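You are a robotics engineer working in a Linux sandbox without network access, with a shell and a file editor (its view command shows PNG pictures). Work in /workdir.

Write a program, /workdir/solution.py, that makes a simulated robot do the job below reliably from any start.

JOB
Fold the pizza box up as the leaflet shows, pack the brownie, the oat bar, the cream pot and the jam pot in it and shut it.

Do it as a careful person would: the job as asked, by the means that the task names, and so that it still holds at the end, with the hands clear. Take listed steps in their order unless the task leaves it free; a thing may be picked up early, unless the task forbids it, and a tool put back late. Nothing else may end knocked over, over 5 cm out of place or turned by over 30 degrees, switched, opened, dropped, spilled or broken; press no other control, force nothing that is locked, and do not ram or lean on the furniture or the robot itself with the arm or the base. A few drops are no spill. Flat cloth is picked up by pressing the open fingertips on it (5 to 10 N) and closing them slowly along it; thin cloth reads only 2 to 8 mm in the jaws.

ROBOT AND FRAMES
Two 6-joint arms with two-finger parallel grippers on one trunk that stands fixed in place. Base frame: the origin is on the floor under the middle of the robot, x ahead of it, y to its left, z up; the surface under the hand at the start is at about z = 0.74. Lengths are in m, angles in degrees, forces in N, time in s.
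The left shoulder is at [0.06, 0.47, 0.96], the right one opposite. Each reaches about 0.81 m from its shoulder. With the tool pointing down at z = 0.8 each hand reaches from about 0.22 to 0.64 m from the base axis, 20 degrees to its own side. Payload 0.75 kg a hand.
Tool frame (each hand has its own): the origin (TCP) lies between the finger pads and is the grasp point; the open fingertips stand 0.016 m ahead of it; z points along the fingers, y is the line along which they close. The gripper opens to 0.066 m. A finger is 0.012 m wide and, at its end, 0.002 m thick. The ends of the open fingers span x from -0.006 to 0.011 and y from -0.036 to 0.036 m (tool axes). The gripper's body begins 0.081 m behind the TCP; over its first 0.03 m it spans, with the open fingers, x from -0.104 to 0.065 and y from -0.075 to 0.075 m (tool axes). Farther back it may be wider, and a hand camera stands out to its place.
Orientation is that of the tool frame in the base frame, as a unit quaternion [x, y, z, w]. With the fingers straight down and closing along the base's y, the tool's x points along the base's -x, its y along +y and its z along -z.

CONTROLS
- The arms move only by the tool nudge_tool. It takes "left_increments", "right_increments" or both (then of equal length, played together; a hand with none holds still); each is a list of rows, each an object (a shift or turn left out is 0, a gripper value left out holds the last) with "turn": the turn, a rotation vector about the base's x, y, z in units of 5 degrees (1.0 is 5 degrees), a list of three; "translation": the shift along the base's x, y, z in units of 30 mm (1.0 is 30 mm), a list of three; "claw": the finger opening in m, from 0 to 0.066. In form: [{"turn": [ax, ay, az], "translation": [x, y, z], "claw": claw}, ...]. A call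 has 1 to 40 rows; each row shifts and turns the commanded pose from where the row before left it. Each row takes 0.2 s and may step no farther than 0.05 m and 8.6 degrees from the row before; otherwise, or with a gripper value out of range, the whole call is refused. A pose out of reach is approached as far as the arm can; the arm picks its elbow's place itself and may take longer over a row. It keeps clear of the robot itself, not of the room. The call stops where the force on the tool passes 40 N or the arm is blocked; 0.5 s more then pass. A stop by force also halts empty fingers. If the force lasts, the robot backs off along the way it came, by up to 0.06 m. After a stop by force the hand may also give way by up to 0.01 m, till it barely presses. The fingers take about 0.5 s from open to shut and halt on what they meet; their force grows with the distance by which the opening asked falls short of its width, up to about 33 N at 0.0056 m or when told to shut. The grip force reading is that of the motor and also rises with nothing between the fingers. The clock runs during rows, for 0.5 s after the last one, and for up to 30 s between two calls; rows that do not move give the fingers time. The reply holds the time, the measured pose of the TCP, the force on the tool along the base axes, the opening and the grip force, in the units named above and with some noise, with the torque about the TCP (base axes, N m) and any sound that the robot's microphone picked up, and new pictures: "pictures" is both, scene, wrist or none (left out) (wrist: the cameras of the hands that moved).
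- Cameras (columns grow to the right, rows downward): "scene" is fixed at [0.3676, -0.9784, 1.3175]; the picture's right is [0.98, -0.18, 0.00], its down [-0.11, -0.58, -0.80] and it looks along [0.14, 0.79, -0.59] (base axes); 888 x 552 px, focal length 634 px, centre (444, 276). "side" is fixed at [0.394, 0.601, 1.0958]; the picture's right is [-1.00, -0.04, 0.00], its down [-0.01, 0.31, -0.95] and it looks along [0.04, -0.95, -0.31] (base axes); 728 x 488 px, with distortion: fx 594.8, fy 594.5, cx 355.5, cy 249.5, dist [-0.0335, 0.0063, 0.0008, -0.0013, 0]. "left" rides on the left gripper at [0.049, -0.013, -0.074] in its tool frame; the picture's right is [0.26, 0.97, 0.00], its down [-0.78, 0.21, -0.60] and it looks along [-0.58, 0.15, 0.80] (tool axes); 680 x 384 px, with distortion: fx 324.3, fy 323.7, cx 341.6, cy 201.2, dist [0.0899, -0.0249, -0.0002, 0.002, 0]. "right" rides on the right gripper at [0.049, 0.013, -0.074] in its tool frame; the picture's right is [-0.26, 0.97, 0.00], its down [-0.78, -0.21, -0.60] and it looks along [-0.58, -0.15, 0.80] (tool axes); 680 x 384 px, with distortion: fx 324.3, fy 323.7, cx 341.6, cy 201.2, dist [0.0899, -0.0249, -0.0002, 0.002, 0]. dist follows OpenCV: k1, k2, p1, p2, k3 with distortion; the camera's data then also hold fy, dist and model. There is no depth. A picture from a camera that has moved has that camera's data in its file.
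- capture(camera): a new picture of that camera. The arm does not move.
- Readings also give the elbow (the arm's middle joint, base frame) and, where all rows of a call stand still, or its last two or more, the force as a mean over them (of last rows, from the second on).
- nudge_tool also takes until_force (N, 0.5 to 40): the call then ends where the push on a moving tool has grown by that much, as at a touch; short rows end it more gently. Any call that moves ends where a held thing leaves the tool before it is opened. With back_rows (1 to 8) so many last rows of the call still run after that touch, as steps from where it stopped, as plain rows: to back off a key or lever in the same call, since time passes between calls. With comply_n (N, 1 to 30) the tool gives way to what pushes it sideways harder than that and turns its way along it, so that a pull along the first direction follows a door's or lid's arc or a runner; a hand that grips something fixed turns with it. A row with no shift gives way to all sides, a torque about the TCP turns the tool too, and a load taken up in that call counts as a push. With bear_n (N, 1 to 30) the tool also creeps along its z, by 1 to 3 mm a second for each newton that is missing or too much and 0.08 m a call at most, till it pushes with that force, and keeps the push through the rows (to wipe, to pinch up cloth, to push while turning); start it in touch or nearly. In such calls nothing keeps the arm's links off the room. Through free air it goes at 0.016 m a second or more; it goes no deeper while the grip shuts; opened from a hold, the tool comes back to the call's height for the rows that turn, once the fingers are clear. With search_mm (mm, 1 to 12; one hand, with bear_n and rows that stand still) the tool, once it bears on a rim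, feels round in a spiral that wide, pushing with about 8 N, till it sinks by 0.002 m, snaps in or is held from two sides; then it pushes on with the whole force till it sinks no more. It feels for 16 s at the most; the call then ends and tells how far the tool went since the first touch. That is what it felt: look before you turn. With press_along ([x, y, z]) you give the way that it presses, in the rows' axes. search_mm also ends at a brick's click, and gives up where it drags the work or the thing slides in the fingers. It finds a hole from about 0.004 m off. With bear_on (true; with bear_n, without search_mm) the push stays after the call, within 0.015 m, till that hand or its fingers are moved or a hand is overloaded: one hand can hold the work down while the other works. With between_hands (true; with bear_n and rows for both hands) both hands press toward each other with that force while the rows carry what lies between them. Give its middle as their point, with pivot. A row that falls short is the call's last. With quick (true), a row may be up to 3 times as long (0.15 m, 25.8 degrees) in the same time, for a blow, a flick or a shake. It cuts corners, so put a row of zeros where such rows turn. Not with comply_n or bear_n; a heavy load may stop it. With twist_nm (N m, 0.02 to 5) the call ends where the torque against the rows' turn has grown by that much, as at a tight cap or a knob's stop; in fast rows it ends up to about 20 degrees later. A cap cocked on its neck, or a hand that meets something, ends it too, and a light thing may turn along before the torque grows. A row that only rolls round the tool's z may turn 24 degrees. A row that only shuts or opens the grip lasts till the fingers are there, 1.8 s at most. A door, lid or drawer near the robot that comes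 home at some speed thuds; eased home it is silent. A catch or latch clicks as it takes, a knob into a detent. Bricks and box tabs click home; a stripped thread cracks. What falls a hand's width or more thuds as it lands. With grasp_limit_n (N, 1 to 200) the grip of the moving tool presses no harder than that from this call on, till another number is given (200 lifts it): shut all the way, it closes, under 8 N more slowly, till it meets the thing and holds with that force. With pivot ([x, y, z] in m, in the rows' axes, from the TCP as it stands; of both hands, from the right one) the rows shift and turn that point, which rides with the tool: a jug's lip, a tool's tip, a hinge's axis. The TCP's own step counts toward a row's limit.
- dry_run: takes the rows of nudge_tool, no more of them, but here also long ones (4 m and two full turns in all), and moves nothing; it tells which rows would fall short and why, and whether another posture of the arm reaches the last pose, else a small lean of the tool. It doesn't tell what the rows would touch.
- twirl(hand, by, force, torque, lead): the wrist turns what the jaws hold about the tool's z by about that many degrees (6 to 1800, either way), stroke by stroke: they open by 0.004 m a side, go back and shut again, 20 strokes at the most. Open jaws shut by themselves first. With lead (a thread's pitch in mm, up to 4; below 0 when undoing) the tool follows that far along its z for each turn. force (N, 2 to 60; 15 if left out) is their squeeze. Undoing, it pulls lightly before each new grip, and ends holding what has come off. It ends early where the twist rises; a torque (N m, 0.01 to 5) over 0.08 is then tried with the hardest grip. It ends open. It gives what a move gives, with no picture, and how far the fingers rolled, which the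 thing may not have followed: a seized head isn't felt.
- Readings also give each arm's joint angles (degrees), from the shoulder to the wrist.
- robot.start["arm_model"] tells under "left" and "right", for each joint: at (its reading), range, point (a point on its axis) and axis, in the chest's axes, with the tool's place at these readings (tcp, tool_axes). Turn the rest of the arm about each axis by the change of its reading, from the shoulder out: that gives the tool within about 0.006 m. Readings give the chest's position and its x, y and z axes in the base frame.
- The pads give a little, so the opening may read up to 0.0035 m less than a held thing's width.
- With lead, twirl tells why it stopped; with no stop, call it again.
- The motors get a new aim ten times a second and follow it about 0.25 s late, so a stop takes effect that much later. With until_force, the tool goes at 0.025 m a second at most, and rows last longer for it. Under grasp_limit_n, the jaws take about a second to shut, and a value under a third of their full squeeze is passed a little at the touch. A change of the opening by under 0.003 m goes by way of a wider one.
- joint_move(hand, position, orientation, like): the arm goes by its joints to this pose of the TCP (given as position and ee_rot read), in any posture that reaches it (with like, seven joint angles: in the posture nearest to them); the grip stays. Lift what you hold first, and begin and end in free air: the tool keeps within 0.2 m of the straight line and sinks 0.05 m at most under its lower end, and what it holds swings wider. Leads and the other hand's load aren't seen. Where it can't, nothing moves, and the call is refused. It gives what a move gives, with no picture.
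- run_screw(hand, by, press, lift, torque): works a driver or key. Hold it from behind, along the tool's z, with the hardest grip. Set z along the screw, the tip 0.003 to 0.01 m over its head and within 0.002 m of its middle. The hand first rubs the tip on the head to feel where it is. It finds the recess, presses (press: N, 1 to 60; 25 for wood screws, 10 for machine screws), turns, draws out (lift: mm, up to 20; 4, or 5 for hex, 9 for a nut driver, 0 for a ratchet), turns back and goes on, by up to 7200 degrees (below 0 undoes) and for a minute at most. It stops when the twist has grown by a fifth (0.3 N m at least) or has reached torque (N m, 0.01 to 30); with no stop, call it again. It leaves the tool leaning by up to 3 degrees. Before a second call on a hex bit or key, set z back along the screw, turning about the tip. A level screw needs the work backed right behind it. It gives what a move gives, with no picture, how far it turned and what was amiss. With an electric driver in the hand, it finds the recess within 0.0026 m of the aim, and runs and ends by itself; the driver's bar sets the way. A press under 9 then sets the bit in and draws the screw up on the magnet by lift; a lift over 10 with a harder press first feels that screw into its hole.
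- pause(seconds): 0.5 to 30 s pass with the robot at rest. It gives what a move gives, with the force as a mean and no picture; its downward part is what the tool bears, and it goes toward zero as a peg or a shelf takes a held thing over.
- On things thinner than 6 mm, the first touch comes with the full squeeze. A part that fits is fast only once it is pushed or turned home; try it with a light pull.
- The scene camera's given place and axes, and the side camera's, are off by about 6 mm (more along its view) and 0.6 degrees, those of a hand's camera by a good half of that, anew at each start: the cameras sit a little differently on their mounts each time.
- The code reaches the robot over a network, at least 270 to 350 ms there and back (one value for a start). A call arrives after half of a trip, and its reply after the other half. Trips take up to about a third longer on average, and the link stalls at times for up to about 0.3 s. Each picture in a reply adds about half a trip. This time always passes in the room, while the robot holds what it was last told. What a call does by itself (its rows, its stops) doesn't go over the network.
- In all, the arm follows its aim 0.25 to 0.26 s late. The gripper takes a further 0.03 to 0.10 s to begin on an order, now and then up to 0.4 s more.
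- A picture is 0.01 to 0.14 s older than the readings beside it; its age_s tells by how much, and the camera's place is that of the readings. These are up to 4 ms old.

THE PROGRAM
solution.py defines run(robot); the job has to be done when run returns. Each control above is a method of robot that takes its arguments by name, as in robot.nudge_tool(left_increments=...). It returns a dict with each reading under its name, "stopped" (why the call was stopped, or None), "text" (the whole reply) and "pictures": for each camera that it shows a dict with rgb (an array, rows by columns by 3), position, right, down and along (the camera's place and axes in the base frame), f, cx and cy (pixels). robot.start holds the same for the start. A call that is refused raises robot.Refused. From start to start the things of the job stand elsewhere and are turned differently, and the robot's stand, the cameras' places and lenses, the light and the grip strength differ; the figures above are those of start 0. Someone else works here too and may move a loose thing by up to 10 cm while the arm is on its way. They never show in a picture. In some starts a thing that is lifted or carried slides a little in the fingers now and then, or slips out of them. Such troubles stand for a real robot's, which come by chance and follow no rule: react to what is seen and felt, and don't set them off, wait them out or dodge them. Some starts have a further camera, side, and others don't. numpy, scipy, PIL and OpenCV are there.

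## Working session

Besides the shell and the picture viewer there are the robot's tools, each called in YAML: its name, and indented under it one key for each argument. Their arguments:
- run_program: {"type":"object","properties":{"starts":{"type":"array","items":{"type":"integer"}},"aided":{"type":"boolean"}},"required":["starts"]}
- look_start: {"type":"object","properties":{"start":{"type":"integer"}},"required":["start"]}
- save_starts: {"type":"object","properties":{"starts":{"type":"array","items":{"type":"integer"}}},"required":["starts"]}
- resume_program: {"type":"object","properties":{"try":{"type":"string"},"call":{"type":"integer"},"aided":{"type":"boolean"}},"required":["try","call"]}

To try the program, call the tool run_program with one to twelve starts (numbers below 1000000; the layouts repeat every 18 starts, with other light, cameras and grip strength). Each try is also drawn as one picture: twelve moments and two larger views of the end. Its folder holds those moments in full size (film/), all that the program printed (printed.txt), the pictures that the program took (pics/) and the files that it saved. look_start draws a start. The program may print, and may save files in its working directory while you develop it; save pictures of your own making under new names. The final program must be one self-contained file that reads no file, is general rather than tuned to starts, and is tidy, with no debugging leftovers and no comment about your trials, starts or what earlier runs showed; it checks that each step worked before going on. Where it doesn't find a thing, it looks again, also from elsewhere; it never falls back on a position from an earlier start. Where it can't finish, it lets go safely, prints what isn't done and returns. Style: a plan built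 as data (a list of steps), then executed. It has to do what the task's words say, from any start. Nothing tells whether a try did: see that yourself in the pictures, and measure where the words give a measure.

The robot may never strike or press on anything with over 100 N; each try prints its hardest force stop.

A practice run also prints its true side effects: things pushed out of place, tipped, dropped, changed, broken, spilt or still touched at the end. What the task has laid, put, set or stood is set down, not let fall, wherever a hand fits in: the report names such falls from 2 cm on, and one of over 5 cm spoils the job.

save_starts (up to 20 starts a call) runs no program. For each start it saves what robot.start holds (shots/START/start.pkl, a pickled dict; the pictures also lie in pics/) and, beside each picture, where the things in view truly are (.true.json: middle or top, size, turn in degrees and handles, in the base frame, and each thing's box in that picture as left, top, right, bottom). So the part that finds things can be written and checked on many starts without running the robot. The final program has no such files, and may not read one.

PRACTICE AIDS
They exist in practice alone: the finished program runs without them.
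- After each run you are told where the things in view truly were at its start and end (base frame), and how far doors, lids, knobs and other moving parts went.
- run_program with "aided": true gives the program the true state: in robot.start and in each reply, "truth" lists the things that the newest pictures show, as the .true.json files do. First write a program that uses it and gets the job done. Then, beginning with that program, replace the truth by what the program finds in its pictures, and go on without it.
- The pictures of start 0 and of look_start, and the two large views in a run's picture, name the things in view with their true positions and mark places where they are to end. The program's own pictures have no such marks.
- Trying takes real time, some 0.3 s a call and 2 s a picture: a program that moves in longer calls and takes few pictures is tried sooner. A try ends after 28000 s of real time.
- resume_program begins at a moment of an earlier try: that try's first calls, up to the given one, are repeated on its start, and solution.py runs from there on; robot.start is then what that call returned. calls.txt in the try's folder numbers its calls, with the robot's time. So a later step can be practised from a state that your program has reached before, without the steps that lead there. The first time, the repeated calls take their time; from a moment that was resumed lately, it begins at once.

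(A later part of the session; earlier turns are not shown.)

```bash
cd /workdir/dev; cat src/m4_job.py src/m5_fold.py
```

```text
class Job(Cell):
    """The robot at work on the box."""

    def __init__(self, robot):
        super().__init__(robot)
        self.snacks, self.edge, self.station = snacks(), None, None

    def look(self, ranges=None, shift=6):
        """See where the box lies, and how the creases named stand within their ranges."""
        sight, ranges = self.sight, ranges or {}
        cameras = ['scene', 'right'] if sight.angles['back wall'] < 15 else ['right']
        for attempt in range(4):
            pictures = [self.picture(camera) for camera in cameras]
            if sight.observe(pictures, ranges, shift):
                return
            if sight.find_box(pictures[0], 130, 36, ~sight.moved(ranges).any(1)) and sight.observe(pictures, ranges, 3):
                return
            self.overlook(*[(0, 0), (60, -30), (-40, 30), (0, 0)][attempt])
        raise Trouble('the box cannot be made out')

    def overlook(self, along=0, azimuth=0):
        """Bring the right hand's camera over the box, high enough to clear a lid that stands up."""
        box = self.sight.box
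        self.right.travel(self.right.facing(box([0, along, 0]), box.R @ down(azimuth), 350, ABOVE_TIPS), claw=OPEN, height=1000 * (self.sight.angles['back wall'] > 15))

    def clear_way(self, arm):
        (self.left if arm is self.right else self.right).park()

    def look_down(self, ranges=None, shift=3):
        self.clear_way(self.right)
        self.overlook()
        self.look(ranges, shift)

    def hover(self, place, claw=OPEN):
        """Bring the right hand to a pose that goes with the box, and look; again if the box has been moved meanwhile."""
        for _ in range(3):
            pose = place()
            if np.linalg.norm(self.right.goal.p - pose.p) < 25 and np.linalg.norm(rotvec(self.right.goal.R @ pose.R.T)) < 8:
                return
            self.right.travel(pose, claw=claw)
            self.look(shift=2)
        raise Trouble('the box does not stay in its place')


VIEWS = {'right': [((0, 40), 0, (0, 0), 280), ((0, -80), 70, (0, 20), 200), ((0, 200), -70, (20, 0), 210), ((0, 130), 20, (0, -35), 200)],
         'left': [((0, -60), -70, (0, 0), 360), ((0, -100), -120, (20, 0), 280), ((0, -100), -10, (25, 0), 260), ((0, -80), -60, (20, 15), 290)]}


def table_edge(sight, picture):
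    """How far ahead the table's near edge lies: where its wood begins, to the right of the robot's middle."""
    xs, ys = np.meshgrid(np.arange(120, 420, 4), np.arange(-600, 100, 10))
    pixels = picture.project(sight.eye(picture).inv()(np.dstack([xs, ys, np.full(xs.shape, sight.box.p[2])])))
    u, v = np.moveaxis(np.clip(pixels, 0, picture.size - 1).astype(int), -1, 0)
    red, _, blue = np.moveaxis(cv2.blur(picture.rgb, (3, 3))[v, u].astype(float), -1, 0)
    wood = picture.shows(pixels) & (red > 1.45 * blue + 10) & (red > 0.3 * picture.bright)
    share = wood.mean(0)
    return xs[0, np.argmax(share > 0.35 * share.max())]


def card_share(job, picture, points):
    """At what share of these points, given in the box frame, a picture shows white card."""
    job.sight.mask_fingers(picture)
    pixels = picture.project((job.sight.eye(picture).inv() @ job.sight.box)(points))
    u, v = pixels[picture.shows(pixels)].astype(int).T
    light, _, yellow = against_wood(picture.rgb)[v, u].T
    return np.mean((light > -0.7) & (yellow < -0.17)) if len(u) else 0


def survey(job):
    """Find the blank, and learn the right arm's errors from pictures of it taken in several postures."""
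    sight, arm = job.sight, job.right
    job.left.park()
    for spot in ([330, -420, 1020], [300, -150, 1050], [350, -600, 1000]):
        arm.travel(Pose(spot, down(180)))
        scene = job.picture('scene')
        if sight.find_box(scene, 190, 54):
            break
    else:
        raise Trouble('the blank is not to be seen')
    job.edge = table_edge(sight, scene)
    calibrate(job, job.right)


def calibrate(job, arm):
    """Learn an arm's errors from pictures of the blank taken in several postures."""
    sight = job.sight
    for target, azimuth, lean, distance in VIEWS[arm.name]:
        arm.travel(arm.facing(sight.box([*target, 0]), sight.box.R @ turn([*lean, 0], 1) @ down(azimuth), distance))
        picture = job.picture(arm.name)
        sight.see_fingers(picture)
        if not sight.update(picture):
            job.look(shift=20)
FRONT = 'front wall', 'wall top', 'inner wall'
SIDES = 'right side', 'left side'
# For each flap: its length from the crease, where along the crease the hand takes it, and how far the hand may lean.
FLAPS = {'right side': (43.3, 0, 42), 'left side': (43.3, 0, 42), 'wall top': (47.7, 0, 42), 'front wall': (44.6, 0, 42),
         'right lid wing': (35.8, 236, 39), 'left lid wing': (35.8, -236, 39), 'lid flap': (33.4, 0, 39)}


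def wrench(force, lever, torque=0):
    return np.r_[force, np.cross(lever, force) + torque]


def in_steps(openings):
    """These openings, ending at the last one, with no change of under 3 mm."""
    steps = [openings[-1]]
    for opening in openings[-2::-1]:
        steps.append(opening if opening - steps[-1] > 3.2 else steps[-1])
    return steps[::-1]


class Section:
    """A cut across a crease, for the right hand to work in: u runs outward from the crease, v up from the table.
    The inner fingertip is the pin that holds the card down; the hand's lean is toward it."""

    def __init__(self, job, name):
        self.job, self.arm, self.name = job, job.right, name
        self.length, self.along, self.most = FLAPS[name]
        self.side = self.arm.easier(self.trial)

    def trial(self, side):
        self.side = side
        return [self.pose((-10, 4), lean, 50) for lean in (0, self.most)]

    @property
    def frame(self):
        panel = PANELS[self.name]
        R = np.array([panel.out, np.cross(Z, panel.out), Z]).T
        return self.job.sight.box @ Pose(panel.crease * [1, 1, 0] + self.along * R[:, 1], R)

    def pose(self, pin, lean, opening):
        R = turn(-Y, lean)
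        return self.frame @ Pose(vec(pin[0], 0, pin[1]) + R[:, 0] * opening / 2, R @ down(90 * self.side))

    def astride(self, angle, radius):
        """The pose with the fingers either side of the flap, reaching to that radius."""
        R = turn(-Y, angle - 90)
        return self.frame @ Pose(2.5 * Z + R[:, 2] * radius, R @ down(90 * self.side))

    def push(self, pose, at, press, inward=0, moment=0):
        frame = self.frame
        return wrench(frame.R @ vec(-inward, 0, -press), frame([at[0], 0, at[1]]) - pose.p, -moment * frame.R[:, 1])

    def tips(self):
        """Where the inner and the outer fingertip are."""
        now = self.frame.inv() @ self.arm.pose
        half = now.R[:, 1] * np.sign(now.R[0, 1]) * self.arm.width / 2
        return (now.p - half)[::2], (now.p + half)[::2]

    def outer_face(self, angle, radius):
        c, s = np.cos(np.radians(angle)), np.sin(np.radians(angle))
        return np.multiply.outer(radius, [c, s]) + CARD / 2 * vec(s, 1 - c)

    def opening(self, angle, inside, lean):
        """The opening at which the outer finger touches the flap."""
        c, s = np.cos(np.radians(lean)), np.sin(np.radians(lean))
        points = self.outer_face(angle, np.linspace(0, self.length, 60)) - [-inside, CARD]
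        depth = points @ [-s, c]
        return (points @ [c, s] - 0.087 * depth)[depth >= min(0, depth.max())].max()

    def descend(self, pose, wide=0):
        out = wide * self.frame.R[:, 0]
        self.arm.move(pose + 62 * Z + out, pose + 30 * Z + out, pose + 13 * Z, step=15)
        self.arm.settle(pose + 6 * Z, tries=2)
        self.arm.move(pose + 0.5 * Z, step=4, free=False)

    def bear(self, pin, lean, opening, press, inward=0, at=None, **options):
        pose = self.pose(pin, lean, opening)
        return self.arm.move(pose, push=self.push(pose, at or pin, press, inward), free=False, **options)


def prise(cut, inside):
    """Get the outer fingertip below the edge of a flap that lies flat: lift the edge a little by friction, let go,
    and use the gap that the crease leaves. Returns the pin's place and the lean with both fingertips down."""
    arm, pin = cut.arm, (-inside, CARD)
    cut.descend(cut.pose((-inside, 5), -4.3, OPEN))
    cut.bear((-inside, 5), -4.3, OPEN, 16, at=(OPEN - inside, 0), wait=2)
    table = cut.tips()[1][1]
    cut.bear(pin, -0.7, OPEN, 22, wait=1)
    card = cut.tips()[0][1]
    pin, opening = (-inside, card), inside + cut.length - 2.5
    level = -np.degrees((card - table) / opening)
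    cut.bear(pin, level, OPEN, 24, wait=2)
    cut.bear(pin, level, opening, 24, claw=opening - 14, wait=5, grasp_limit_n=8)
    opening = arm.width
    wide = min(OPEN, opening + 4)
    cut.bear(pin, level + 3.2 * cut.length / opening, opening, 24)
    cut.bear(pin, level + 3.2 * cut.length / opening, wide, 24, claw=wide, wait=2)
    cut.bear(pin, level, wide, 24, wait=1)
    return pin, level, opening


def bite(cut, inside, start, end):
    """Fold a flap from one angle to another with one hand: the pin holds the card, the outer finger takes
    the flap's edge, and the hand leans and shuts so as to follow it."""
    job, arm = cut.job, cut.arm
    most = min(cut.most, np.degrees(np.arcsin(min(1, 23 / inside))))
    press, inward = (24, 5) if start < 45 else (21, 3)
    if start == 0 and cut.name != 'front wall':
        pin, level, opening = prise(cut, inside)
    else:
        pin, level, opening = (-inside, 3.4), -2 if start < 12 else -0.5, cut.opening(start, inside, 0) - 1
        cut.descend(cut.pose(pin, level, OPEN), 9 if start < 12 and cut.name == 'front wall' else 0)
        cut.bear(pin, level, OPEN, press, wait=2)
    if start < 25:
        cut.bear(pin, level, opening, press, inward, claw=opening - 13, wait=3, grasp_limit_n=11)
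        if start < 12 and cut.name != 'front wall':
            inside = arm.width + 2 - cut.length
    angles = np.linspace(start, end, int((end - start) / 5) + 2)[1:]
    rising = np.minimum(most, level + 0.96 * cut.length / (cut.length + min(inside, 18)) * (angles - start))
    flat = [np.degrees(np.arctan2(*(cut.outer_face(angle, cut.length - 11) - pin)[::-1])) for angle in angles]
    leans = np.where(angles > 135, np.minimum(rising, flat), rising)
    openings = np.array([cut.opening(angle, inside, lean) - 1 for angle, lean in zip(angles, leans)])
    short = np.maximum(np.interp(rising, [8, 25], [7, 0.5 if start >= 12 else 7]), np.interp(angles, [90, 115, 150, 165], [0, 2.5, 2.5, 0]))
    claws = np.array(in_steps([arm.claw, *(openings - short)])[1:])
    for part, grip in ((rising <= 10, 10), ((rising > 10) & (rising <= 24), 7), ((rising > 24) & (rising < most), 4), (rising >= most, 7)):
        if part.any():
            path, lean = [cut.pose(pin, *stage) for stage in zip(leans[part], openings[part])], leans[part][-1]
            reply = arm.move(*path, claw=claws[part], push=cut.push(path[-1], pin, press, inward, 100 + 3 * lean), free=False, grasp_limit_n=grip, wait=2 * part[-1])
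            if reply['stopped']:
                break
    else:
        job.call('pause', seconds=8 if end > 100 else 2)
    if lean < most and end > 135:
        lean = most
        arm.move(cut.pose(pin, lean, arm.width), push=cut.push(arm.goal, pin, press), free=False, spin=4)
    wide = min(OPEN, max(arm.width + 12, cut.opening(0.62 * (end - 13.5), inside, lean) + 8))
    openings = np.linspace(arm.width, wide, max(2, int((wide - arm.width) / 5)) + 1)[1:]
    path = [arm.goal] * 3 + [cut.pose(pin, lean, opening) for opening in openings]
    arm.move(*path, claw=[arm.claw] * 3 + [*openings], push=cut.push(arm.goal, pin, 13), free=False, grasp_limit_n=5)
    arm.move(arm.goal, arm.goal + 3 * Z, arm.goal + 45 * turn(-cut.frame.R[:, 1], lean / 2) @ Z, cut.pose((-25, 85), 0, OPEN), claw=[wide] * 3 + [OPEN], grasp_limit_n=200)


def see_bent(job, name, start, end, others):
    """See where a crease has come to rest after being bent from start to end; others are the ranges of creases that moved with it."""
    rest = max(start, 0.62 * (end - 13.5) + 3)
    job.sight.doubt(folds={name: (rest, 1)})
    job.look({name: (start - 6, rest + 17), **others}, 10)
    if start > 0 and job.sight.angles[name] < start - 2:
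        job.look({name: (-2, start + 6)}, 2)


def fold(job, name, least, most):
    """Fold a flap, over to most at the farthest, till it stays at least so far up by itself."""
    sight = job.sight
    for _ in range(9):
        if sight.angles[name] >= least:
            return
        keep_station(job)
        cut = Section(job, name)
        job.hover(lambda: cut.pose((-25, 85), 0, OPEN))
        start = sight.angles[name] * (sight.angles[name] > 9)
        u, v = cut.outer_face(start, cut.length)
        inside = 4.5 if name == 'front wall' and start < 12 else min(22 if start < 12 else 46, 60.5 - u + 0.087 * v)
        rolled = start + 42 * (1 + min(inside, 18) / cut.length) + 4
        end = min(most, rolled if rolled < 80 else 130 if inside < 30 else 180)
        bite(cut, inside, start, end)
        if name in SIDES and end > 100:
            sight.doubt(folds={ear: (-9, 4) for ear in NAMES if PANELS[ear].parent == name})
        if name == 'wall top':
            sight.doubt(folds={'inner wall': (2, 2)})
        see_bent(job, name, start, end, {side: (70, 90) for side in SIDES if name == 'front wall'})
    raise Trouble(f'the {name} does not stay up')


def swing_ear(job, name, start, end):
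    """Turn an ear about its upright crease: the pin stands where the ear is to go, and the outer finger brings it there."""
    sight, arm = job.sight, job.right
    inward, back = -X * (1 if 'right' in name else -1), Y * (1 if 'front' in name else -1)
    hinge = -86.5 * inward - 88 * back
    top = hinge - 40 * np.cos(np.radians(sight.angles[PANELS[name].parent])) * inward

    def way(angle):
        return np.sin(np.radians(angle)) * inward - np.cos(np.radians(angle)) * back

    tilt, radius, beyond = (30, 42, 7) if end > 135 else (0, 36, 10)
    pin = hinge + radius * way(end + beyond) + (4 + tilt / 15) * Z
    angles, grips = np.linspace(start, end, 15), []
    for angle in angles:
        face = way(angle - 90)
        touch = top + (hinge - top) * min(1, max(0, (angle - 70) / 67)) + (radius - 6 + 6 * max(0, angle) / end) * way(angle) + 1.5 * face + pin * Z
        touch = touch + face * (12 - tilt / 5) * abs(np.cross(unit(touch - pin), face)[2]) * min(1, (end - angle) / 30)
        span = np.linalg.norm(touch - pin)
        grips.append((unit(touch - pin), np.clip(span - 3.5 * min(1, span / 20), 3, OPEN)))
    ways, claws = [grip[0] for grip in grips], np.array(in_steps([grip[1] for grip in grips]))
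    first = unit(ways[0] + 0.25 * (claws[0] > 50 and not tilt) * way(start - 90))

    def pose(line, opening, side):
        R = turn(np.cross(line, Z), 4) @ turn(line, tilt * np.cross(back, inward)[2])
        return sight.box @ Pose(pin + R @ line * opening / 2, R @ down(np.degrees(np.arctan2(line[1], line[0])) + 90 * side))

    def press(at):
        return wrench(-12 * Z, sight.box(pin) - at.p)

    side = arm.easier(lambda s: [pose(ways[i], claws[i], s) for i in (0, 7, 14)])
    job.hover(lambda: pose(first, OPEN, side) + 75 * Z)
    landing = pose(first, OPEN, side)
    arm.move(landing + 60 * Z, landing + 13 * Z, step=15)
    arm.settle(landing + 6 * Z, tries=2)
    arm.move(landing + 0.5 * Z, step=4, free=False)
    arm.move(landing, wait=2, push=press(landing), free=False)
    path = [pose(line, opening, side) for line, opening in zip(ways, claws)]
    arm.move(*path, claw=claws, push=press(path[-1]), free=False, wait=1, spin=5)
    job.call('pause', seconds=6 if end > 100 else 1)
    last = max(1, np.sum(angles < 0.62 * end - 12) - 1)
    arm.move(*path[last:-1][::-1], claw=claws[last:-1][::-1], push=press(path[last]), free=False, wait=1)
    arm.move(arm.goal + 3 * Z, push=np.zeros(6), free=False)
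    arm.move(arm.goal + 65 * Z, arm.goal + 75 * Z, claw=[arm.claw, OPEN], step=15)


def fold_ear(job, name, least, most):
    """Turn an ear in, over to most at the farthest, till it stays at least so far in by itself."""
    wall = PANELS[name].parent
    for _ in range(5):
        start = job.sight.angles[name]
        if start >= least:
            return
        keep_station(job)
        end = 78 if start < 12 else 130 if start < 62 else most
        swing_ear(job, name, min(start, -22) if start < 12 else start - 6, end)
        see_bent(job, name, start, end, {wall: np.clip(job.sight.angles[wall] + vec(-10, 9), 70, 91)})
    raise Trouble(f'the {name} does not stay in')


def set_station(job, x, y, yaw, within=28):
    """Choose where the box is to lie for the next creases to be in good reach; x counts from the table's edge."""
    job.station = vec(max(job.edge + x, 400), y, yaw, within)
    keep_station(job)


def keep_station(job):
    """Slide the box by its right side to its station, if it has strayed."""
    sight, arm = job.sight, job.right
    if job.station is None:
        return
    target = Pose([*job.station[:2], sight.box.p[2]], turn(Z, job.station[2]))
    for _ in range(4):
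        if np.linalg.norm(target.p[:2] - sight.box.p[:2]) < job.station[3] and abs(wrap(sight['box'][3] - job.station[2])) < job.station[3] / 3.5:
            return
        cut = Section(job, 'right side')
        job.hover(lambda: cut.astride(90, 95))
        hold = cut.astride(sight.angles['right side'], 25)
        arm.move(hold + 40 * Z, hold, claw=30, step=10)
        arm.settle(hold)
        arm.move(arm.goal, claw=0, wait=3, free=False)
        arm.move(target @ sight.box.inv() @ hold, step=8, spin=3, free=False, wait=2)
        arm.move(arm.goal, claw=30, wait=3, free=False)
        sight.x[sight.index['box'][[0, 1, 3]]] = job.station[:3]
        arm.move(arm.goal + 40 * Z, cut.astride(90, 95), claw=[30, OPEN])
        job.look({'right side': sight.angles['right side'] + vec(-8, 8)}, 12)
    raise Trouble('the box does not slide along')


def straighten(job, name):
    """Set a side wall upright again after its ears have pushed it out."""
    sight, arm = job.sight, job.right
    if sight.angles[name] >= 85:
        return
    cut = Section(job, name)
    job.hover(lambda: cut.astride(90, 95))
    hold = cut.astride(sight.angles[name], 25)
    arm.move(hold + 40 * Z, hold, claw=30, step=10)
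    arm.move(arm.goal, claw=0, wait=3, free=False)
    arm.move(cut.astride(96, 24), spin=3, free=False, wait=3)
    arm.move(cut.astride(89, 25), cut.astride(89, 25), claw=[0, 30], spin=3, wait=3, free=False)
    arm.move(arm.goal + 40 * Z, cut.astride(90, 95), claw=[30, OPEN])
    job.look({name: (74, 96)})


def on_hook(wall, top, inner, radius):
    """A point on the inner wall's outer face, in the front wall's section."""
    return vec(0, CARD / 2) + 43.1 * polar(wall) + 7 * polar(wall + top) + radius * polar(wall + top + inner) + CARD / 2 * polar(wall + top + inner - 90)


def roll_over(cut):
    """Bring the inner wall over the ears with the inner finger, till the outer one can come down behind the front wall."""
    job, arm, opening = cut.job, cut.arm, 58
    start = wall, top, inner = [job.sight.angles[name] for name in FRONT]

    def behind(angles, clear=0):
        way = sum(angles)
        lean = np.interp(way, [150, 178, 189], [30, 0, -12])
        return cut.pose(on_hook(*angles, 40.7) - 9 * polar(max(way, 150)) + 2 * polar(lean) + clear * polar(60), lean, opening)

    job.hover(lambda: behind(start, 30), claw=opening)
    arm.move(behind(start, 30), behind(start, 8), step=12, claw=opening)
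    arm.settle(behind(start, 4))
    for angles in [(wall + 1, top + 12, 9), (62, top + 16, 10), (70, 80, 11), (80, 80, 13), (88, 82, 15), (91, 82, 16)]:
        if sum(angles) > sum(start):
            arm.move(behind(angles), step=4, wait=1)


def roll_down(cut):
    """With the outer finger behind the front wall, lead the inner wall down, pinch the two together and press the tabs home."""
    arm = cut.arm
    for inner, lean in [(3, -12), (13, -9), (23, -6), (35, -3), (47, 0)]:
        tip = on_hook(90, 96, inner, 33) - [2, 0]
        opening = (0.5 - tip[0]) / np.cos(np.radians(lean))
        for _ in range(3):
            if not arm.move(cut.pose(tip, lean, opening), claw=opening, step=3, wait=2)['stopped'] and cut.tips()[0][1] < tip[1] + 2.5:
                break
    for opening, height, lean in [(31, 5.5, 0), (26, 5.5, -2), (21, 5.5, -4), (17, 5.5, -4), (13, 5.5, -4), (13, 13, 0), (8, 13, 0)]:
        for _ in range(3):
            free = opening > 30
            if not arm.move(cut.pose((1.5 - opening, height), lean, opening), claw=opening - 2 * (not free), step=3, wait=2, free=free)['stopped']:
                break
    for press in (14, 22, 0):
        cut.bear((-7.4, 11), 0, 8.5, press, wait=3)
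    arm.move(arm.goal, claw=20, wait=3, free=False)
    arm.move(arm.goal + 60 * Z, cut.pose((-25, 85), 0, OPEN), claw=[20, OPEN], step=12)


def lock_front(job):
    """Roll the front wall over the ears and lock its tabs in the floor. Left unlocked, it would lean out over the table."""
    sight = job.sight
    for _ in range(4):
        for side in SIDES:
            straighten(job, side)
        cut = Section(job, 'front wall')
        roll_over(cut)
        roll_down(cut)
        sight.doubt(folds={'front wall': (89.5, 0.5), 'wall top': (81, 1), 'inner wall': (99, 1), 'right front ear': (88, 2), 'left front ear': (88, 2)})
        leaning = folded({**sight.angles, 'front wall': 55})['front wall'](np.mgrid[-70:71:7, -130:-115:3, 3:4].reshape(3, -1).T)
        if card_share(job, job.picture('right'), leaning) < 0.4:
            job.look({side: (84, 94) for side in SIDES})
            return
        sight.doubt(folds={'front wall': (50, 1), 'wall top': (55, 1), 'inner wall': (12, 1), 'right front ear': (84, 2), 'left front ear': (84, 2)})
        job.look({'front wall': (35, 75), 'wall top': (25, 75), 'inner wall': (-2, 70)}, 10)
        keep_station(job)
    raise Trouble('the tabs do not stay in their slots')
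```

```bash
cd /workdir/dev; cat src/m6_lid.py src/m7_a_snack.py
```

```text
def lid_pose(rise):
    """The lid's pose in the box frame, with its plane so far up from lying open: first the back wall turns, then the lid on it."""
    return folded({**dict.fromkeys(NAMES, 0), 'back wall': min(rise, 90), 'lid': max(0, rise - 90)})['lid']


def poke(job, y, z, opening=0):
    """The pose with the left hand's lower fingertip here, coming down from in front of the box."""
    return job.sight.box @ Pose(vec(10, y, z) + opening / 8 ** 0.5 * (Y + Z), turn(X, 45) @ down(0))


def face_front(job):
    """Bring the left hand in front of the box, and see where the box lies from there."""
    job.left.travel(poke(job, -130, 110), claw=OPEN)
    job.sight.doubt(2, 0.5)
    job.sight.update(job.picture('left'))


def hold_front(job):
    """Press on the front wall with the left hand, to keep the box down and in its place."""
    arm = job.left
    job.right.park()
    calibrate(job, arm)
    face_front(job)
    arm.move(poke(job, -101, 74), poke(job, -82.4, 53), claw=0, step=10)
    arm.settle(poke(job, -82.4, 51))
    arm.move(poke(job, -82.4, 44.6), push=wrench(-13 * Z, 0 * Z), wait=2, free=False)
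    job.sight.doubt(folds={'wall top': (90, 3), 'inner wall': (89, 3)})


def let_go(job):
    arm = job.left
    arm.move(arm.goal + 4 * Z, push=np.zeros(6), free=False, wait=1)
    arm.move(arm.goal + 20 * Z, poke(job, -150, 130), step=15)
    arm.park()


def lift_lid(job):
    """Lift the lid by its left wing, far enough for it to stay clear of the table."""
    sight, arm = job.sight, job.right

    def grip(rise):
        return sight.box @ Pose(lid_pose(rise)(vec(-80, 255, 20)), turn(X, min(0.4 * rise, 25)) @ down(-90))

    for _ in range(3):
        start = max(0, sight.angles['back wall'])
        job.hover(lambda: grip(start) + 80 * Z)
        arm.move(grip(start) + 35 * Z, grip(start), claw=30, step=12)
        arm.settle(grip(start))
        arm.move(arm.goal, claw=0, wait=5, free=False, grasp_limit_n=10)
        arm.move(*map(grip, np.arange(start + 3, 73, 3)), free=False, wait=10)
        arm.move(*map(grip, range(69, 29, -3)), free=False, wait=2)
        arm.move(arm.goal, claw=30, wait=3, free=False, grasp_limit_n=200)
        arm.move(arm.goal + 60 * Z, arm.goal + 100 * Z, claw=[30, OPEN])
        sight.doubt(folds={'lid': (0, 4), 'left lid wing': (92, 4)})
        job.look({'back wall': (0, 50)}, 3)
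        if sight.angles['back wall'] + sight.angles['lid'] > 12:
            return
    raise Trouble('the lid does not come up')


def behind_lid(job, rise, out=0):
    """The pose with the right fingertips on the lid's outside, near its far edge."""
    tilt = np.interp(rise, [90, 160], [45, 25])
    corner = 4.8 * abs(np.sin(np.radians(180 - rise - tilt)))
    return job.sight.box @ Pose(lid_pose(rise)(vec(0, np.interp(rise, [120, 160], [285, 255]) + out, -corner)), turn(X, -tilt) @ down(-90))


def push_lid(job, start, end, **options):
    job.right.move(*(behind_lid(job, rise) for rise in np.linspace(start, end, int(abs(end - start) / 3) + 2)[1:]), **options)


def swing_lid(job, end, **options):
    """Get behind the lid with the right hand and push it over."""
    start = np.clip(job.sight.angles['back wall'] + job.sight.angles['lid'] - 16, 8, 90)
    job.right.travel(behind_lid(job, start, 65), claw=44, height=1020)
    job.right.move(behind_lid(job, start), step=15)
    push_lid(job, start, end, **options)


def raise_lid(job):
    """Fold the back wall up against the ears, and let the lid come back to where it stands open by itself."""
    swing_lid(job, 125, wait=10)
    push_lid(job, 125, 50)
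    job.right.move(behind_lid(job, 50, 70))
    job.sight.doubt(folds={'back wall': (40, 1), 'lid': (12, 4), 'right back ear': (88, 3), 'left back ear': (88, 3)})
    job.overlook()
    job.look({'back wall': (20, 70)}, 3)


def tuck_flap(job):
    """Bring the lid down with the right hand and take it over with the left, one fingertip on the lid and one on its flap.
    Then, with the right hand standing behind the box as a stop, lead the flap down behind the front wall."""
    sight, right, left, opening = job.sight, job.right, job.left, 24

    def stop(back, z):
        return sight.box @ Pose([0, 105.4 + back, z], turn(X, -3) @ down(-90))

    for _ in range(3):
        face_front(job)
        left.move(poke(job, -126, 70), poke(job, -106, 33), poke(job, -97.5, 27), claw=0, step=12)
        left.settle(poke(job, -95.4, 27))
        swing_lid(job, 160)
        right.settle(behind_lid(job, 160))
        left.move(poke(job, -119, 44), poke(job, -129, 79), poke(job, -115, 105, opening), poke(job, -95, 97, opening), claw=[0, 0, opening, opening], step=12)
        left.settle(poke(job, -92, 95, opening))
        left.move(poke(job, -83, 87, opening), step=4)
        left.settle(poke(job, -83, 87, opening), tries=2)
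        right.move(right.goal + 25 * Z, stop(30, 95), stop(20, 25), stop(16, 6), step=20)
        right.settle(stop(0, 4))
        right.move(stop(0, 0), push=wrench(-18 * Z, 0 * Z), free=False, wait=2)
        for y, z in [(-80, 78), (-78, 68), (-78, 58), (-79, 49.5), (-86, 49.5)]:
            left.move(poke(job, y, z, opening), step=5)
            left.settle(poke(job, y, z, opening))
        right.move(right.goal + 3 * Z, push=np.zeros(6), free=False)
        right.move(stop(15, 20), stop(70, 50), stop(90, 130))
        if card_share(job, job.picture('left'), lid_pose(173)(np.mgrid[-70:71:7, 150:300:7, 0:1].reshape(3, -1).T)) > 0.7:
            return
        left.move(poke(job, -100, 62, opening), poke(job, -150, 130))
        sight.doubt(folds={'lid': (44, 5)})
        job.look_down({'back wall': (30, 80)}, 20)
    raise Trouble('the flap does not go in')


def press_lid(job):
    """Press the lid home, take both hands away and see that it stays shut."""
    sight, right, left = job.sight, job.right, job.left
    for _ in range(3):
        right.travel(behind_lid(job, 160) + 20 * Z, claw=44)
        right.move(behind_lid(job, 168), step=15)
        push_lid(job, 168, 178)
        right.settle(behind_lid(job, 178))
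        if left.claw < OPEN:
            left.move(poke(job, -100, 62, 24), poke(job, -135, 100, 24), poke(job, -150, 130), claw=[24, 24, OPEN], step=15)
            left.park()
        push_lid(job, 178, 181)
        right.settle(behind_lid(job, 181))
        right.move(right.goal + 10 * Z, right.goal + 60 * Z, step=10)
        sight.doubt(folds={'back wall': (87.5, 1.5), 'lid flap': (87, 3)})
        job.look_down({'lid': (40, 100)}, 6)
        if sight.angles['back wall'] + sight.angles['lid'] > 174:
            right.park()
            return
    raise Trouble('the lid does not stay shut')


def dark_brown(light, red, yellow):
    return ramp(light, -0.3, -0.6) * ramp(yellow, 0, -0.12) * np.interp(cv2.blur(red - 0.7 * yellow, (3, 3)), [0, 0.07, 0.3, 0.4], [0, 1, 1, 0])


def orange(light, red, yellow):
    return ramp(yellow, 0.09, 0.22) * ramp(red, -0.05, 0.05)


def bright_red(light, red, yellow):
    return cv2.morphologyEx(ramp(red - 0.7 * yellow, 0.22, 0.42), cv2.MORPH_CLOSE, np.ones((9, 9)))


def printed_white(light, red, yellow):
    ground = cv2.morphologyEx(light, cv2.MORPH_CLOSE, np.ones((7, 7)))
    white = ramp(cv2.dilate(yellow, np.ones((5, 5))), -0.08, -0.2) * ramp(red - 0.7 * yellow, 0.2, 0.1) * ramp(ground, -0.5, -0.25)
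    bluer = cv2.medianBlur(np.uint8(np.clip(128 + 80 * (red + yellow), 0, 255)), 13) / 80 - 1.6 - (red + yellow)
    return np.minimum(1, 12 * cv2.blur(np.float32(white * ramp(ground - light, 0.03, 0.12) * ramp(bluer, 0.02, 0.08)), (13, 13)))


class Snack:
    """A thing to pack: its size and colour, the turn that leaves it looking the same, and its spot in the box (x, y, azimuth)."""

    def __init__(self, name, size, colour, symmetry, spot):
        self.name, self.size, self.colour, self.symmetry, self.spot = name, vec(*size), colour, symmetry, spot
        self.round, self.pose = symmetry < 90, None

    def rim(self, yaw):
        if self.round:
            return self.size[0] / 2 * polar(np.arange(0, 360, 10)).T
        return (np.array([(1, 1), (-1, 1), (-1, -1), (1, -1)]) * self.size[:2] / 2) @ turn(Z, yaw)[:2, :2].T

    def stencils(self, yaw, foot):
        """Weights for the colour in and round its outline, and for the edges along its top, with its foot seen so far off."""
        def filled(points):
            mask = np.zeros((131, 131), np.uint8)
            cv2.fillConvexPoly(mask, cv2.convexHull(np.int32(np.round(16 * (points + 65)))), 255, cv2.LINE_AA, 4)
            return np.float32(mask) / 255

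        top = filled(self.rim(yaw))
        body = top if self.round else filled(np.vstack([self.rim(yaw), self.rim(yaw) + foot]))
        ring = cv2.dilate(body, np.ones((17, 17))) - body
        slope = slope_of(cv2.GaussianBlur(top, (0, 0), 0.8))
        return body / body.sum() - 0.7 * ring / ring.sum(), slope ** 2 / np.sum(np.abs(slope) ** 2)


def snacks():
    return {snack.name: snack for snack in [
        Snack('brownie', (52, 52, 24), dark_brown, 90, (-27, 41, 90)), Snack('oat bar', (75, 40, 20), orange, 180, (-30, -33, 90)),
        Snack('jam pot', (45, 45, 21), bright_red, 30, (32, -42, 90)), Snack('cream pot', (45, 45, 21), printed_white, 30, (42, 29, 0))]}


def slope_of(level):
    return (cv2.Sobel(level, cv2.CV_32F, 1, 0) + 1j * cv2.Sobel(level, cv2.CV_32F, 0, 1)) / 8


def match(sight, picture, snack, near, span, turns):
    """The score and the pose of the best fit of a snack standing within span of a pose, in a view laid out from above at 1 mm a pixel."""
    eye, centre = sight.eye(picture), near.p + snack.size[2] * Z
    ys, xs = np.mgrid[-span - 65:span + 66, -span - 65:span + 66]
    pixels = picture.project(eye.inv()(centre + np.dstack([xs, ys, 0 * xs])))
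    seen = np.float32(picture.shows(pixels))
    shades = cv2.split(cv2.remap(against_wood(picture.rgb), np.float32(pixels), None, cv2.INTER_LINEAR))
    colour = snack.colour(*shades) * seen
    slopes = [weight * slope_of(shade) for weight, shade in zip((1, 2, 2), shades)]
    edges = seen * sum(slope ** 2 for slope in slopes) / (sum(np.abs(slope) ** 2 for slope in slopes) + 0.02 ** 2)
    foot = (eye.p - centre)[:2] * snack.size[2] / (eye.p - near.p)[2]
    fits = []
    for yaw in rotvec(near.R)[2] + (vec(0) if snack.round else turns):
        area, rim = snack.stencils(yaw, foot)
        inside, along, across = (cv2.matchTemplate(np.float32(a), np.float32(b), cv2.TM_CCORR) for a, b in ((colour, area), (edges.real, rim.real), (edges.imag, rim.imag)))
        _, best, _, (u, v) = cv2.minMaxLoc(np.maximum(inside, 0) * (0.5 + np.maximum(along + across, 0)))
        fits.append((best, u - span, v - span, yaw))
    best, x, y, yaw = max(fits)
    return best, Pose(near.p + [x, y, 0], turn(Z, yaw))


def spot(sight, picture, snack, near, span):
    """Where a picture shows a snack standing within span of a pose; None if it does not."""
    sight.mask_fingers(picture)
    _, pose = match(sight, picture, snack, near, span, np.arange(0, snack.symmetry, 15) - snack.symmetry / 2)
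    score, pose = match(sight, picture, snack, pose, 12, np.arange(-12, 13, 2))
    snack.score = score
    return pose if score > 0.3 else None
```

```bash
cd /workdir/dev; cat src/m7_pack.py src/m8_plan.py src/dev.py lk.py v.py
```

```text
TRAY = 5


def grip_at(place, azimuth, tilt):
    """The pose that holds a snack standing at this place, with the hand leaning toward its camera's side."""
    return Pose(place + 7 * Z, turn(Z, azimuth) @ turn(Y, tilt) @ down(0))


def backed_off(grip):
    """The pose from which a hand's camera has what it is to grip in full view."""
    return grip @ Pose(-75 * Z)


def in_box(job, snack):
    return np.abs(job.sight.box.inv()(snack.pose.p)[:2]).max() < 70


def opening_for(job, snack):
    return min(OPEN, snack.size[1] + 10) if in_box(job, snack) else OPEN


def room(job, snack, grip):
    """How far the open fingers would stay from the other snacks and from the box's walls."""
    def fingers(height):
        return grip([(0, side * (opening_for(job, snack) / 2 + 2 + 0.5 * height), -height) for side in (1, -1)])

    beyond = np.abs(job.sight.box.inv()(fingers(36))[:, :2]).max(1) - 88
    gaps = [(np.abs(other.pose.inv()(fingers(15))) - other.size / 2)[:, :2].max(1) for other in job.snacks.values() if other.pose and other is not snack]
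    return np.min([-beyond if in_box(job, snack) else beyond, *gaps])


def choose_grips(job, arm, snack, place, azimuths, tilts):
    """The most upright poses in which an arm can take a snack and set it down at a place."""
    def strain(pose):
        return abs(arm.solve(pose)[0][5])

    for tilt in tilts:
        takes = [grip_at(snack.pose.p, rotvec(snack.pose.R)[2] + change, tilt) for change in range(0, 360, snack.symmetry)]
        leaves = [grip_at(place, azimuth, tilt) for azimuth in azimuths]
        takes, leaves = ([pose for pose in poses if all(map(arm.reaches, (pose, pose + 60 * Z, backed_off(pose))))] for poses in (takes, leaves))
        if takes and leaves:
            return min(takes, key=lambda pose: strain(pose) - 15 * min(8, room(job, snack, pose))), min(leaves, key=strain)
    return None


def relay(job):
    """A place on the table that both hands reach."""
    return vec(max(job.edge + 45, 320), -56, job.sight.box.p[2])


def next_move(job, snack):
    """The arm that takes a snack on, its two poses and how high it carries: the right into the box, or either to the relay."""
    box = job.sight.box
    grips = choose_grips(job, job.right, snack, box([*snack.spot[:2], CARD]), job.sight['box'][3] + snack.spot[2] + vec(0, 180), (0, 10))
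    if grips:
        return job.right, *grips, 65
    for tilt in (0, 10, 20, 30, 40, 50):
        for arm, azimuths in ((job.left, (120, 90, 150)), (job.right, (240, 270, 210))):
            grips = choose_grips(job, arm, snack, relay(job), azimuths, [tilt])
            if grips:
                return arm, *grips, 45
    raise Trouble(f'the {snack.name} is out of reach')


def search(job, snack):
    """Look for a snack from high up: over its last place, then all over the table. Notes the others that come into view."""
    sight, left, right = job.sight, job.left, job.right
    views = [(left, (470, 130)), (left, (470, 250)), (right, relay(job)[:2]), (right, sight.box.p[:2]), (left, (540, 0)), (left, (380, 60)), (left, (560, 200))]
    if snack.pose:
        views.insert(0, (left if snack.pose.p[1] > -20 else right, snack.pose.p[:2]))
    snack.pose = None
    for arm, place in views:
        point = vec(*place, sight.box.p[2] + TRAY)
        way = arm.chain.points[0] - point
        job.clear_way(arm)
        arm.travel(arm.facing(point, down(np.degrees(np.arctan2(way[1], way[0]))), 350, ABOVE_TIPS), claw=OPEN, height=950 * (arm is right))
        picture = job.picture(arm.name)
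        for other in job.snacks.values():
            other.pose = other.pose or spot(sight, picture, other, Pose(point), 220)
        if snack.pose:
            return
    raise Trouble(f'the {snack.name} is not to be seen')


def see(job, arm, snack):
    """Look for a snack about its last place from where a hand is. False if it had to be looked for from elsewhere."""
    pose = spot(job.sight, job.picture(arm.name), snack, snack.pose, 100)
    if pose:
        snack.pose = pose
    else:
        search(job, snack)
    return bool(pose)


def carry(job, arm, snack, take, leave, clear):
    """Pick a snack up and set it down; give up as soon as it is not in the fingers."""
    def held():
        return snack.size[1] - 14 < arm.width < snack.size[1] + 5

    height = job.sight.box.p[2] + clear
    arm.move(take + 45 * Z, take + 30 * Z, claw=opening_for(job, snack), step=15)
    arm.settle(take + 30 * Z)
    arm.move(take, step=8)
    arm.settle(take, tries=2)
    arm.move(arm.goal, claw=0, free=False, wait=6, grasp_limit_n=4)
    over, floor = Pose([*leave.p[:2], height], leave.R), leave.p[2] - 7
    for stage in [lambda: arm.move(Pose([*take.p[:2], height], take.R), step=12), lambda: arm.travel(over, height=0), lambda: arm.settle(over, 2),
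                  lambda: arm.move(leave + 10 * Z, step=10), lambda: arm.settle(leave + 8 * Z, tries=2),
                  lambda: arm.move(leave, step=3, wait=1), lambda: arm.settle(leave, tries=1)]:
        if not held():
            floor = job.sight.box.p[2] + TRAY
            break
        stage()
    snack.pose = Pose([*arm.pose.p[:2], floor], leave.R @ take.R.T @ snack.pose.R)
    arm.move(arm.goal, claw=min(OPEN, snack.size[1] + 9), free=False, wait=4, grasp_limit_n=200)
    arm.move(arm.goal + 35 * Z, backed_off(arm.goal), claw=[arm.claw, OPEN], step=15)


def packed(job, snack):
    """Whether a snack lies in its spot in the box, or elsewhere in it where the fingers do not get round it."""
    if not in_box(job, snack):
        return False
    astray = np.linalg.norm(job.sight.box.inv()(snack.pose.p)[:2] - snack.spot[:2])
    return astray < 16 or room(job, snack, next_move(job, snack)[1]) < 0


def pack(job, name):
    """Put a snack in its spot in the box."""
    snack = job.snacks[name]
    if not snack.pose:
        search(job, snack)
    for _ in range(10):
        if packed(job, snack):
            return
        if next_move(job, snack)[0] is job.right:
            job.look_down()
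        arm, take, leave, clear = next_move(job, snack)
        job.clear_way(arm)
        arm.travel(backed_off(take), claw=OPEN, height=880)
        before = snack.pose
        if see(job, arm, snack):
            change = before.inv() @ snack.pose
            if np.linalg.norm(change.p) < 20 and np.linalg.norm(rotvec(change.R)) < 15:
                carry(job, arm, snack, snack.pose @ before.inv() @ take, leave, clear)
                see(job, arm, snack)
    raise Trouble(f'the {name} does not get into the box')


def check_packing(job):
    """See that all the snacks are in the box, and pack again any that is not."""
    for name, snack in job.snacks.items():
        job.look_down()
        see(job, job.right, snack)
        pack(job, name)


PLAN = [
    (survey,),
    (fold, 'right side', 85, 156),
    (set_station, 105, -275, 170),
    (fold, 'left side', 83, 156),
    (fold_ear, 'right front ear', 62, 125),
    (fold_ear, 'left front ear', 62, 125),
    (fold_ear, 'right back ear', 84, 152),
    (fold_ear, 'left back ear', 84, 152),
    (fold, 'wall top', 44, 113),
    (fold, 'front wall', 47, 93),
    (lock_front,),
    (set_station, 95, -350, 198),
    (fold, 'right lid wing', 85, 158),
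    (fold, 'left lid wing', 85, 158),
    (fold, 'lid flap', 62, 118),
    (set_station, 75, -205, 187, 14),
    (hold_front,),
    (lift_lid,),
    (raise_lid,),
    (let_go,),
    (pack, 'brownie'),
    (pack, 'oat bar'),
    (pack, 'jam pot'),
    (pack, 'cream pot'),
    (check_packing,),
    (tuck_flap,),
    (press_lid,)]


import pickle, time, os, traceback
np.set_printoptions(precision=1, suppress=True, linewidth=220)
SH={'right side':'RS','left side':'LS','right front ear':'RFE','left front ear':'LFE','right back ear':'RBE','left back ear':'LBE','front wall':'FW','wall top':'WT','inner wall':'IW','back wall':'BW','right lid wing':'RW','left lid wing':'LW','lid flap':'LF'}
class Dev:
    log=[]; n=0; states={}; th={}; new={}; job=None; tag=''; loud=False; cut=None; show=(); split=0
Dev.say=print; Dev.last=['','']
def print(*a):
    t=' '.join(map(str,a)); Dev.last.append(t); open('dev.txt','a').write(t+'\n')
def _call(self, control, **kw):
    rep=Dev.call0(self,control,**kw); Dev.n+=1; Dev.job=self
    keep={k:v for k,v in rep.items() if k!='pictures'}
    if rep.get('pictures'): keep['pictures']={c:{**d,'rgb':cv2.imencode('.jpg',np.asarray(d['rgb']),[1,96,cv2.IMWRITE_JPEG_SAMPLING_FACTOR,cv2.IMWRITE_JPEG_SAMPLING_FACTOR_444])[1]} for c,d in rep['pictures'].items()}
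    Dev.log.append((Dev.tag,keep,(control,kw,(self.sight.x.copy(),self.sight.P.copy()) if rep.get('pictures') else None),Dev.n))
    Dev.new={t['name']:t for t in rep.get('truth',[])} if rep.get('pictures') else {}; Dev.th.update(Dev.new)
    return rep
Dev.call0=Cell.call; Cell.call=_call
def truth(name): return Dev.th.get('pizza box '+name,{}).get('now',np.nan)
def _send(self,rows,free,**kw):
    loud=Dev.loud==3 or (Dev.loud and not free and (Dev.loud==2 or 'grasp_limit_n' in kw))
    if loud and Dev.split and len(rows)>Dev.split:
        for i in range(0,len(rows),Dev.split):
            rep=_send(self,rows[i:i+Dev.split],free,**kw)
            if rep['stopped']: break
        return rep
    if loud: kw.setdefault('pictures','wrist')
    goal=self.goal; rep=Dev.send0(self,rows,free,**kw)
    extra=' | '.join(l for l in rep['text'].split('\n') if not l.startswith(('left','right','clock','chest','stopped','stops so','picture','truth')) and l.strip())[:150]
    if loud or rep["stopped"] or 'sound' in rep['text']:
        if Dev.cut and self.name=='right':
            a,b=Dev.cut.tips(); where=f"in{a} out{b} F={(self.reading('wrist_force')@Dev.cut.frame.R).round()} slid={self.job.sight.box.inv()(np.array(Dev.th['pizza box']['centre'])*1000)@PANELS[Dev.cut.name].out:.0f} q4={self.q[3]:.0f},{self.q[4]:.0f}"
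        else:
            B=self.job.sight.box; now=self.pose; where=f"p={B.inv()(now.p)} d={(now.p-goal.p)@B.R} dr={rotvec(now.R@goal.R.T)@B.R} F={(self.reading('wrist_force')@B.R).round()}"
        print(Dev.n,Dev.tag,self.name[0],where,f"w={self.width:.1f} g={self.reading('finger_force'):.0f}",(rep['stopped'] or '')[:80],extra,(' '.join(f'{SH.get(n,n)}={truth(n)}' for n in Dev.show) if Dev.show else tstr()) if rep.get('pictures') else '')
    return rep
Dev.send0=Arm.send; Arm.send=_send
def _sec(self,job,name):
    Dev.sec0(self,job,name); Dev.cut=self
Dev.sec0=Section.__init__; Section.__init__=_sec
def _look(self,ranges=None,shift=6):
    t=time.process_time(); n=Dev.n; Dev.look0(self,ranges,shift); S=self.sight
    b=Dev.th.get('pizza box'); err=f"box={S['box'][[0,1,3]].round()}"+(f" e={S['box'][:2]-np.array(b['centre'][:2])*1000}" if b else '')
    bad=' '.join(f'{SH.get(k,k)}={S.angles[k]:.0f}/{truth(k):.0f}' for k in NAMES if k in (ranges or {}) or abs(S.angles[k]-truth(k))>4)
    if ranges or Dev.n>n+2 or bad: print('  see',Dev.n,Dev.tag,'RETRY'*(Dev.n>n+2),bad,err,'t=%.0f'%self.reply['clock'])
    mark(self,None)
Dev.look0=Job.look; Job.look=_look
def _spot(sight,picture,snack,near,span):
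    pose=Dev.spot0(sight,picture,snack,near,span); t=Dev.th.get(snack.name); e=''
    if t and pose:
        c=1000*np.array(t['centre']); e=f"e={(pose.p-c)[:2]} eyaw={(rotvec(pose.R)[2]-t['yaw']+snack.symmetry/2)%snack.symmetry-snack.symmetry/2:.0f} z={c[2]:.0f} tilt={t['tilt']} inbox={sight.box.inv()(pose.p)[:2].round()}"
    print('  spot',Dev.n,Dev.tag,picture.camera[0],snack.name,span,'%.2f'%snack.score,pose and pose.p.round(),e); return pose
Dev.spot0=spot; spot=_spot
def _carry(job,arm,snack,take,leave,clear):
    print('  carry',Dev.n,arm.name,snack.name,'tilt %.0f'%np.degrees(np.arccos(-take.R[2,2])),'room %.0f'%room(job,snack,take),'t=%.0f'%job.reply['clock']); Dev.carry0(job,arm,snack,take,leave,clear)
Dev.carry0=carry; carry=_carry
def _share(job,picture,points):
    v=Dev.share0(job,picture,points); print('  share',Dev.n,Dev.tag,'%.2f'%v,tstr()); return v
Dev.share0=card_share; card_share=_share
def tstr():
    out=' '.join(f"{SH.get(n[10:],n[10:])}={t['now']:.0f}" for n,t in sorted(Dev.th.items()) if 'now' in t and abs(t['now'])>.5)
    if 'pizza box' in Dev.th:
        b=Dev.th['pizza box']; out+=f" box={np.array(b['centre'])*1000} {b['yaw']} tilt={b['tilt']}"
    return out
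def tag(t): Dev.tag=t
def snap(job,cam='scene'): return job.picture(cam)
def mark(job,name=''):
    S=job.sight
    Dev.states[Dev.n]=dict(x=S.x.copy(),P=S.P.copy(),reply={k:v for k,v in job.reply.items() if k!='pictures'},th=dict(Dev.th),
        extra={k:v for k,v in vars(job).items() if k not in('robot','reply','sight','left','right','snacks') and not callable(v)},
        snacks={k:v.pose and (v.pose.p,v.pose.R) for k,v in job.snacks.items()},
        arms={a.name:dict(slack=a.slack,claw=a.claw,q_goal=a.q_goal,load=a.load,goal=(a.goal.p,a.goal.R),aim=(a.aim.p,a.aim.R)) for a in(job.left,job.right)})
    if name is not None: print('MARK',Dev.n,name,'t=%.0f'%job.reply['clock'])
def restore(robot,run,n):
    import glob
    d=[f for f in sorted(glob.glob(f'/workdir/runs/{run}*/states.pkl'))][0]; Dev.states=pickle.load(open(d,'rb')); st=Dev.states[n]; Dev.states={k:v for k,v in Dev.states.items() if k<=n}
    class R:
        start={**st['reply'],**robot.start}
        def __getattr__(s,k): return getattr(robot,k)
    job=Job(R()); job.sight.x,job.sight.P=st['x'],st['P']; Dev.n=n; Dev.th=st['th']; vars(job).update(st['extra']); job.snacks=snacks()
    for k,v in st.get('snacks',{}).items(): job.snacks[k].pose=v and Pose(*v)
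    for a in(job.left,job.right):
        v=dict(st['arms'][a.name]); v['goal']=Pose(*v['goal']); v['aim']=Pose(*v['aim']); vars(a).update(v)
    return job
def steps(job,plan,loud=()):
    for f,*args in plan:
        Dev.loud=3*(f.__name__ in loud)
        tag(' '.join([f.__name__[:5]]+[SH.get(a,a) for a in args[:1] if isinstance(a,str)])); Dev.cut=None; f(job,*args); mark(job,Dev.tag)
def run(robot):
    try: main(robot)
    except Trouble as e: print('TROUBLE',Dev.n,Dev.tag,e)
    except Exception: print('CRASH',Dev.n,Dev.tag,traceback.format_exc()[-900:])
    finally:
        snap(Dev.job)
        print('END',tstr()); os.rename('dev.txt','dev.log') if os.path.exists('dev.txt') else 0; Dev.say(Dev.last[-2][:250],Dev.last[-1][:200],sep='\n')
        Dev.log.append(('start',dict(robot.start),None,-1))
        pickle.dump(Dev.log,open('log.pkl','wb')); pickle.dump(Dev.states,open('states.pkl','wb'))


import sys,re
for rn in sys.argv[1:]:
    print('==',rn)
    for l in open(f'/workdir/runs/{rn}/dev.log'):
        if ' lock_' not in l: continue
        m=re.match(r'(\d+) lock_ r (in\[.*?\]) (out\[.*?\]) F=(\[.*?\]) slid=(\S+) q4=\S+ (w=\S+ g=\S+)(.*)',l)
        g=lambda k:(re.search(r'\b'+k+r'=(-?\d+)',l) or [0,'0'])[1]
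        if m:
            if float(m[2][3:-1].split()[1])>78 or abs(float(m[5]))>60: continue
            f=lambda s:','.join('%.0f'%float(x) for x in s[s.index('[')+1:-1].split())
            print(m[1],f(m[2]),f(m[3]),'F',f(m[4]),'s'+m[5],m[6].replace('=',''),'|',g('FW'),g('WT'),g('IW'),'e',g('RFE'),g('LFE'),'s',g('RS'),g('LS'),'STOP'*('stopped' in l),'click'*l.count('click'))
        elif 'share' in l: print(l[:30])
# usage: v.py run cols width  n:cam[:x0,y0,x1,y1] ...
import sys,glob
from util import *
r=sys.argv[1].split('_'); run=sorted(glob.glob(f'/workdir/runs/{int(r[0]):03d}_*'+(f'start{r[1]}' if r[1:] else '')))[0]; cols,w=int(sys.argv[2]),int(sys.argv[3])
log=pickle.load(open(run+'/log.pkl','rb')); ims=[]
ent={e[3] if len(e)>3 else i+1:e for i,e in enumerate(log)}
for a in sys.argv[4:]:
    t=a.split(':'); cam={'r':'right','l':'left','s':'scene','d':'side'}[t[1]]
    ns=[int(t[0])] if '-' not in t[0] else range(int(t[0].split('-')[0]),int(t[0].split('-')[1])+1)
    for n in ns:
        if n not in ent or cam not in ent[n][1].get('pictures',{}): continue
        im=ent[n][1]['pictures'][cam]['rgb']; im=(im if im.ndim==3 else cv2.imdecode(im,1))[:,:,::-1]
        if len(t)>2: c=list(map(int,t[2].split(','))); im=im[c[1]:c[3],c[0]:c[2]]
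        im=(255*(im/255.)**.8).astype(np.uint8)
        im=cv2.resize(im,(w,int(im.shape[0]*w/im.shape[1])),interpolation=cv2.INTER_AREA if w<im.shape[1] else cv2.INTER_CUBIC)
        cv2.putText(im,f'{n} {ent[n][0]}',(4,16),0,.55,(0,0,255),2); ims.append(im)
h=max(i.shape[0] for i in ims); ims=[np.pad(i,((0,h-i.shape[0]),(0,0),(0,0))) for i in ims]
while len(ims)%cols: ims.append(np.zeros_like(ims[0]))
cv2.imwrite('/workdir/dev/a.png',np.vstack([np.hstack(ims[r:r+cols]) for r in range(0,len(ims),cols)]))
```

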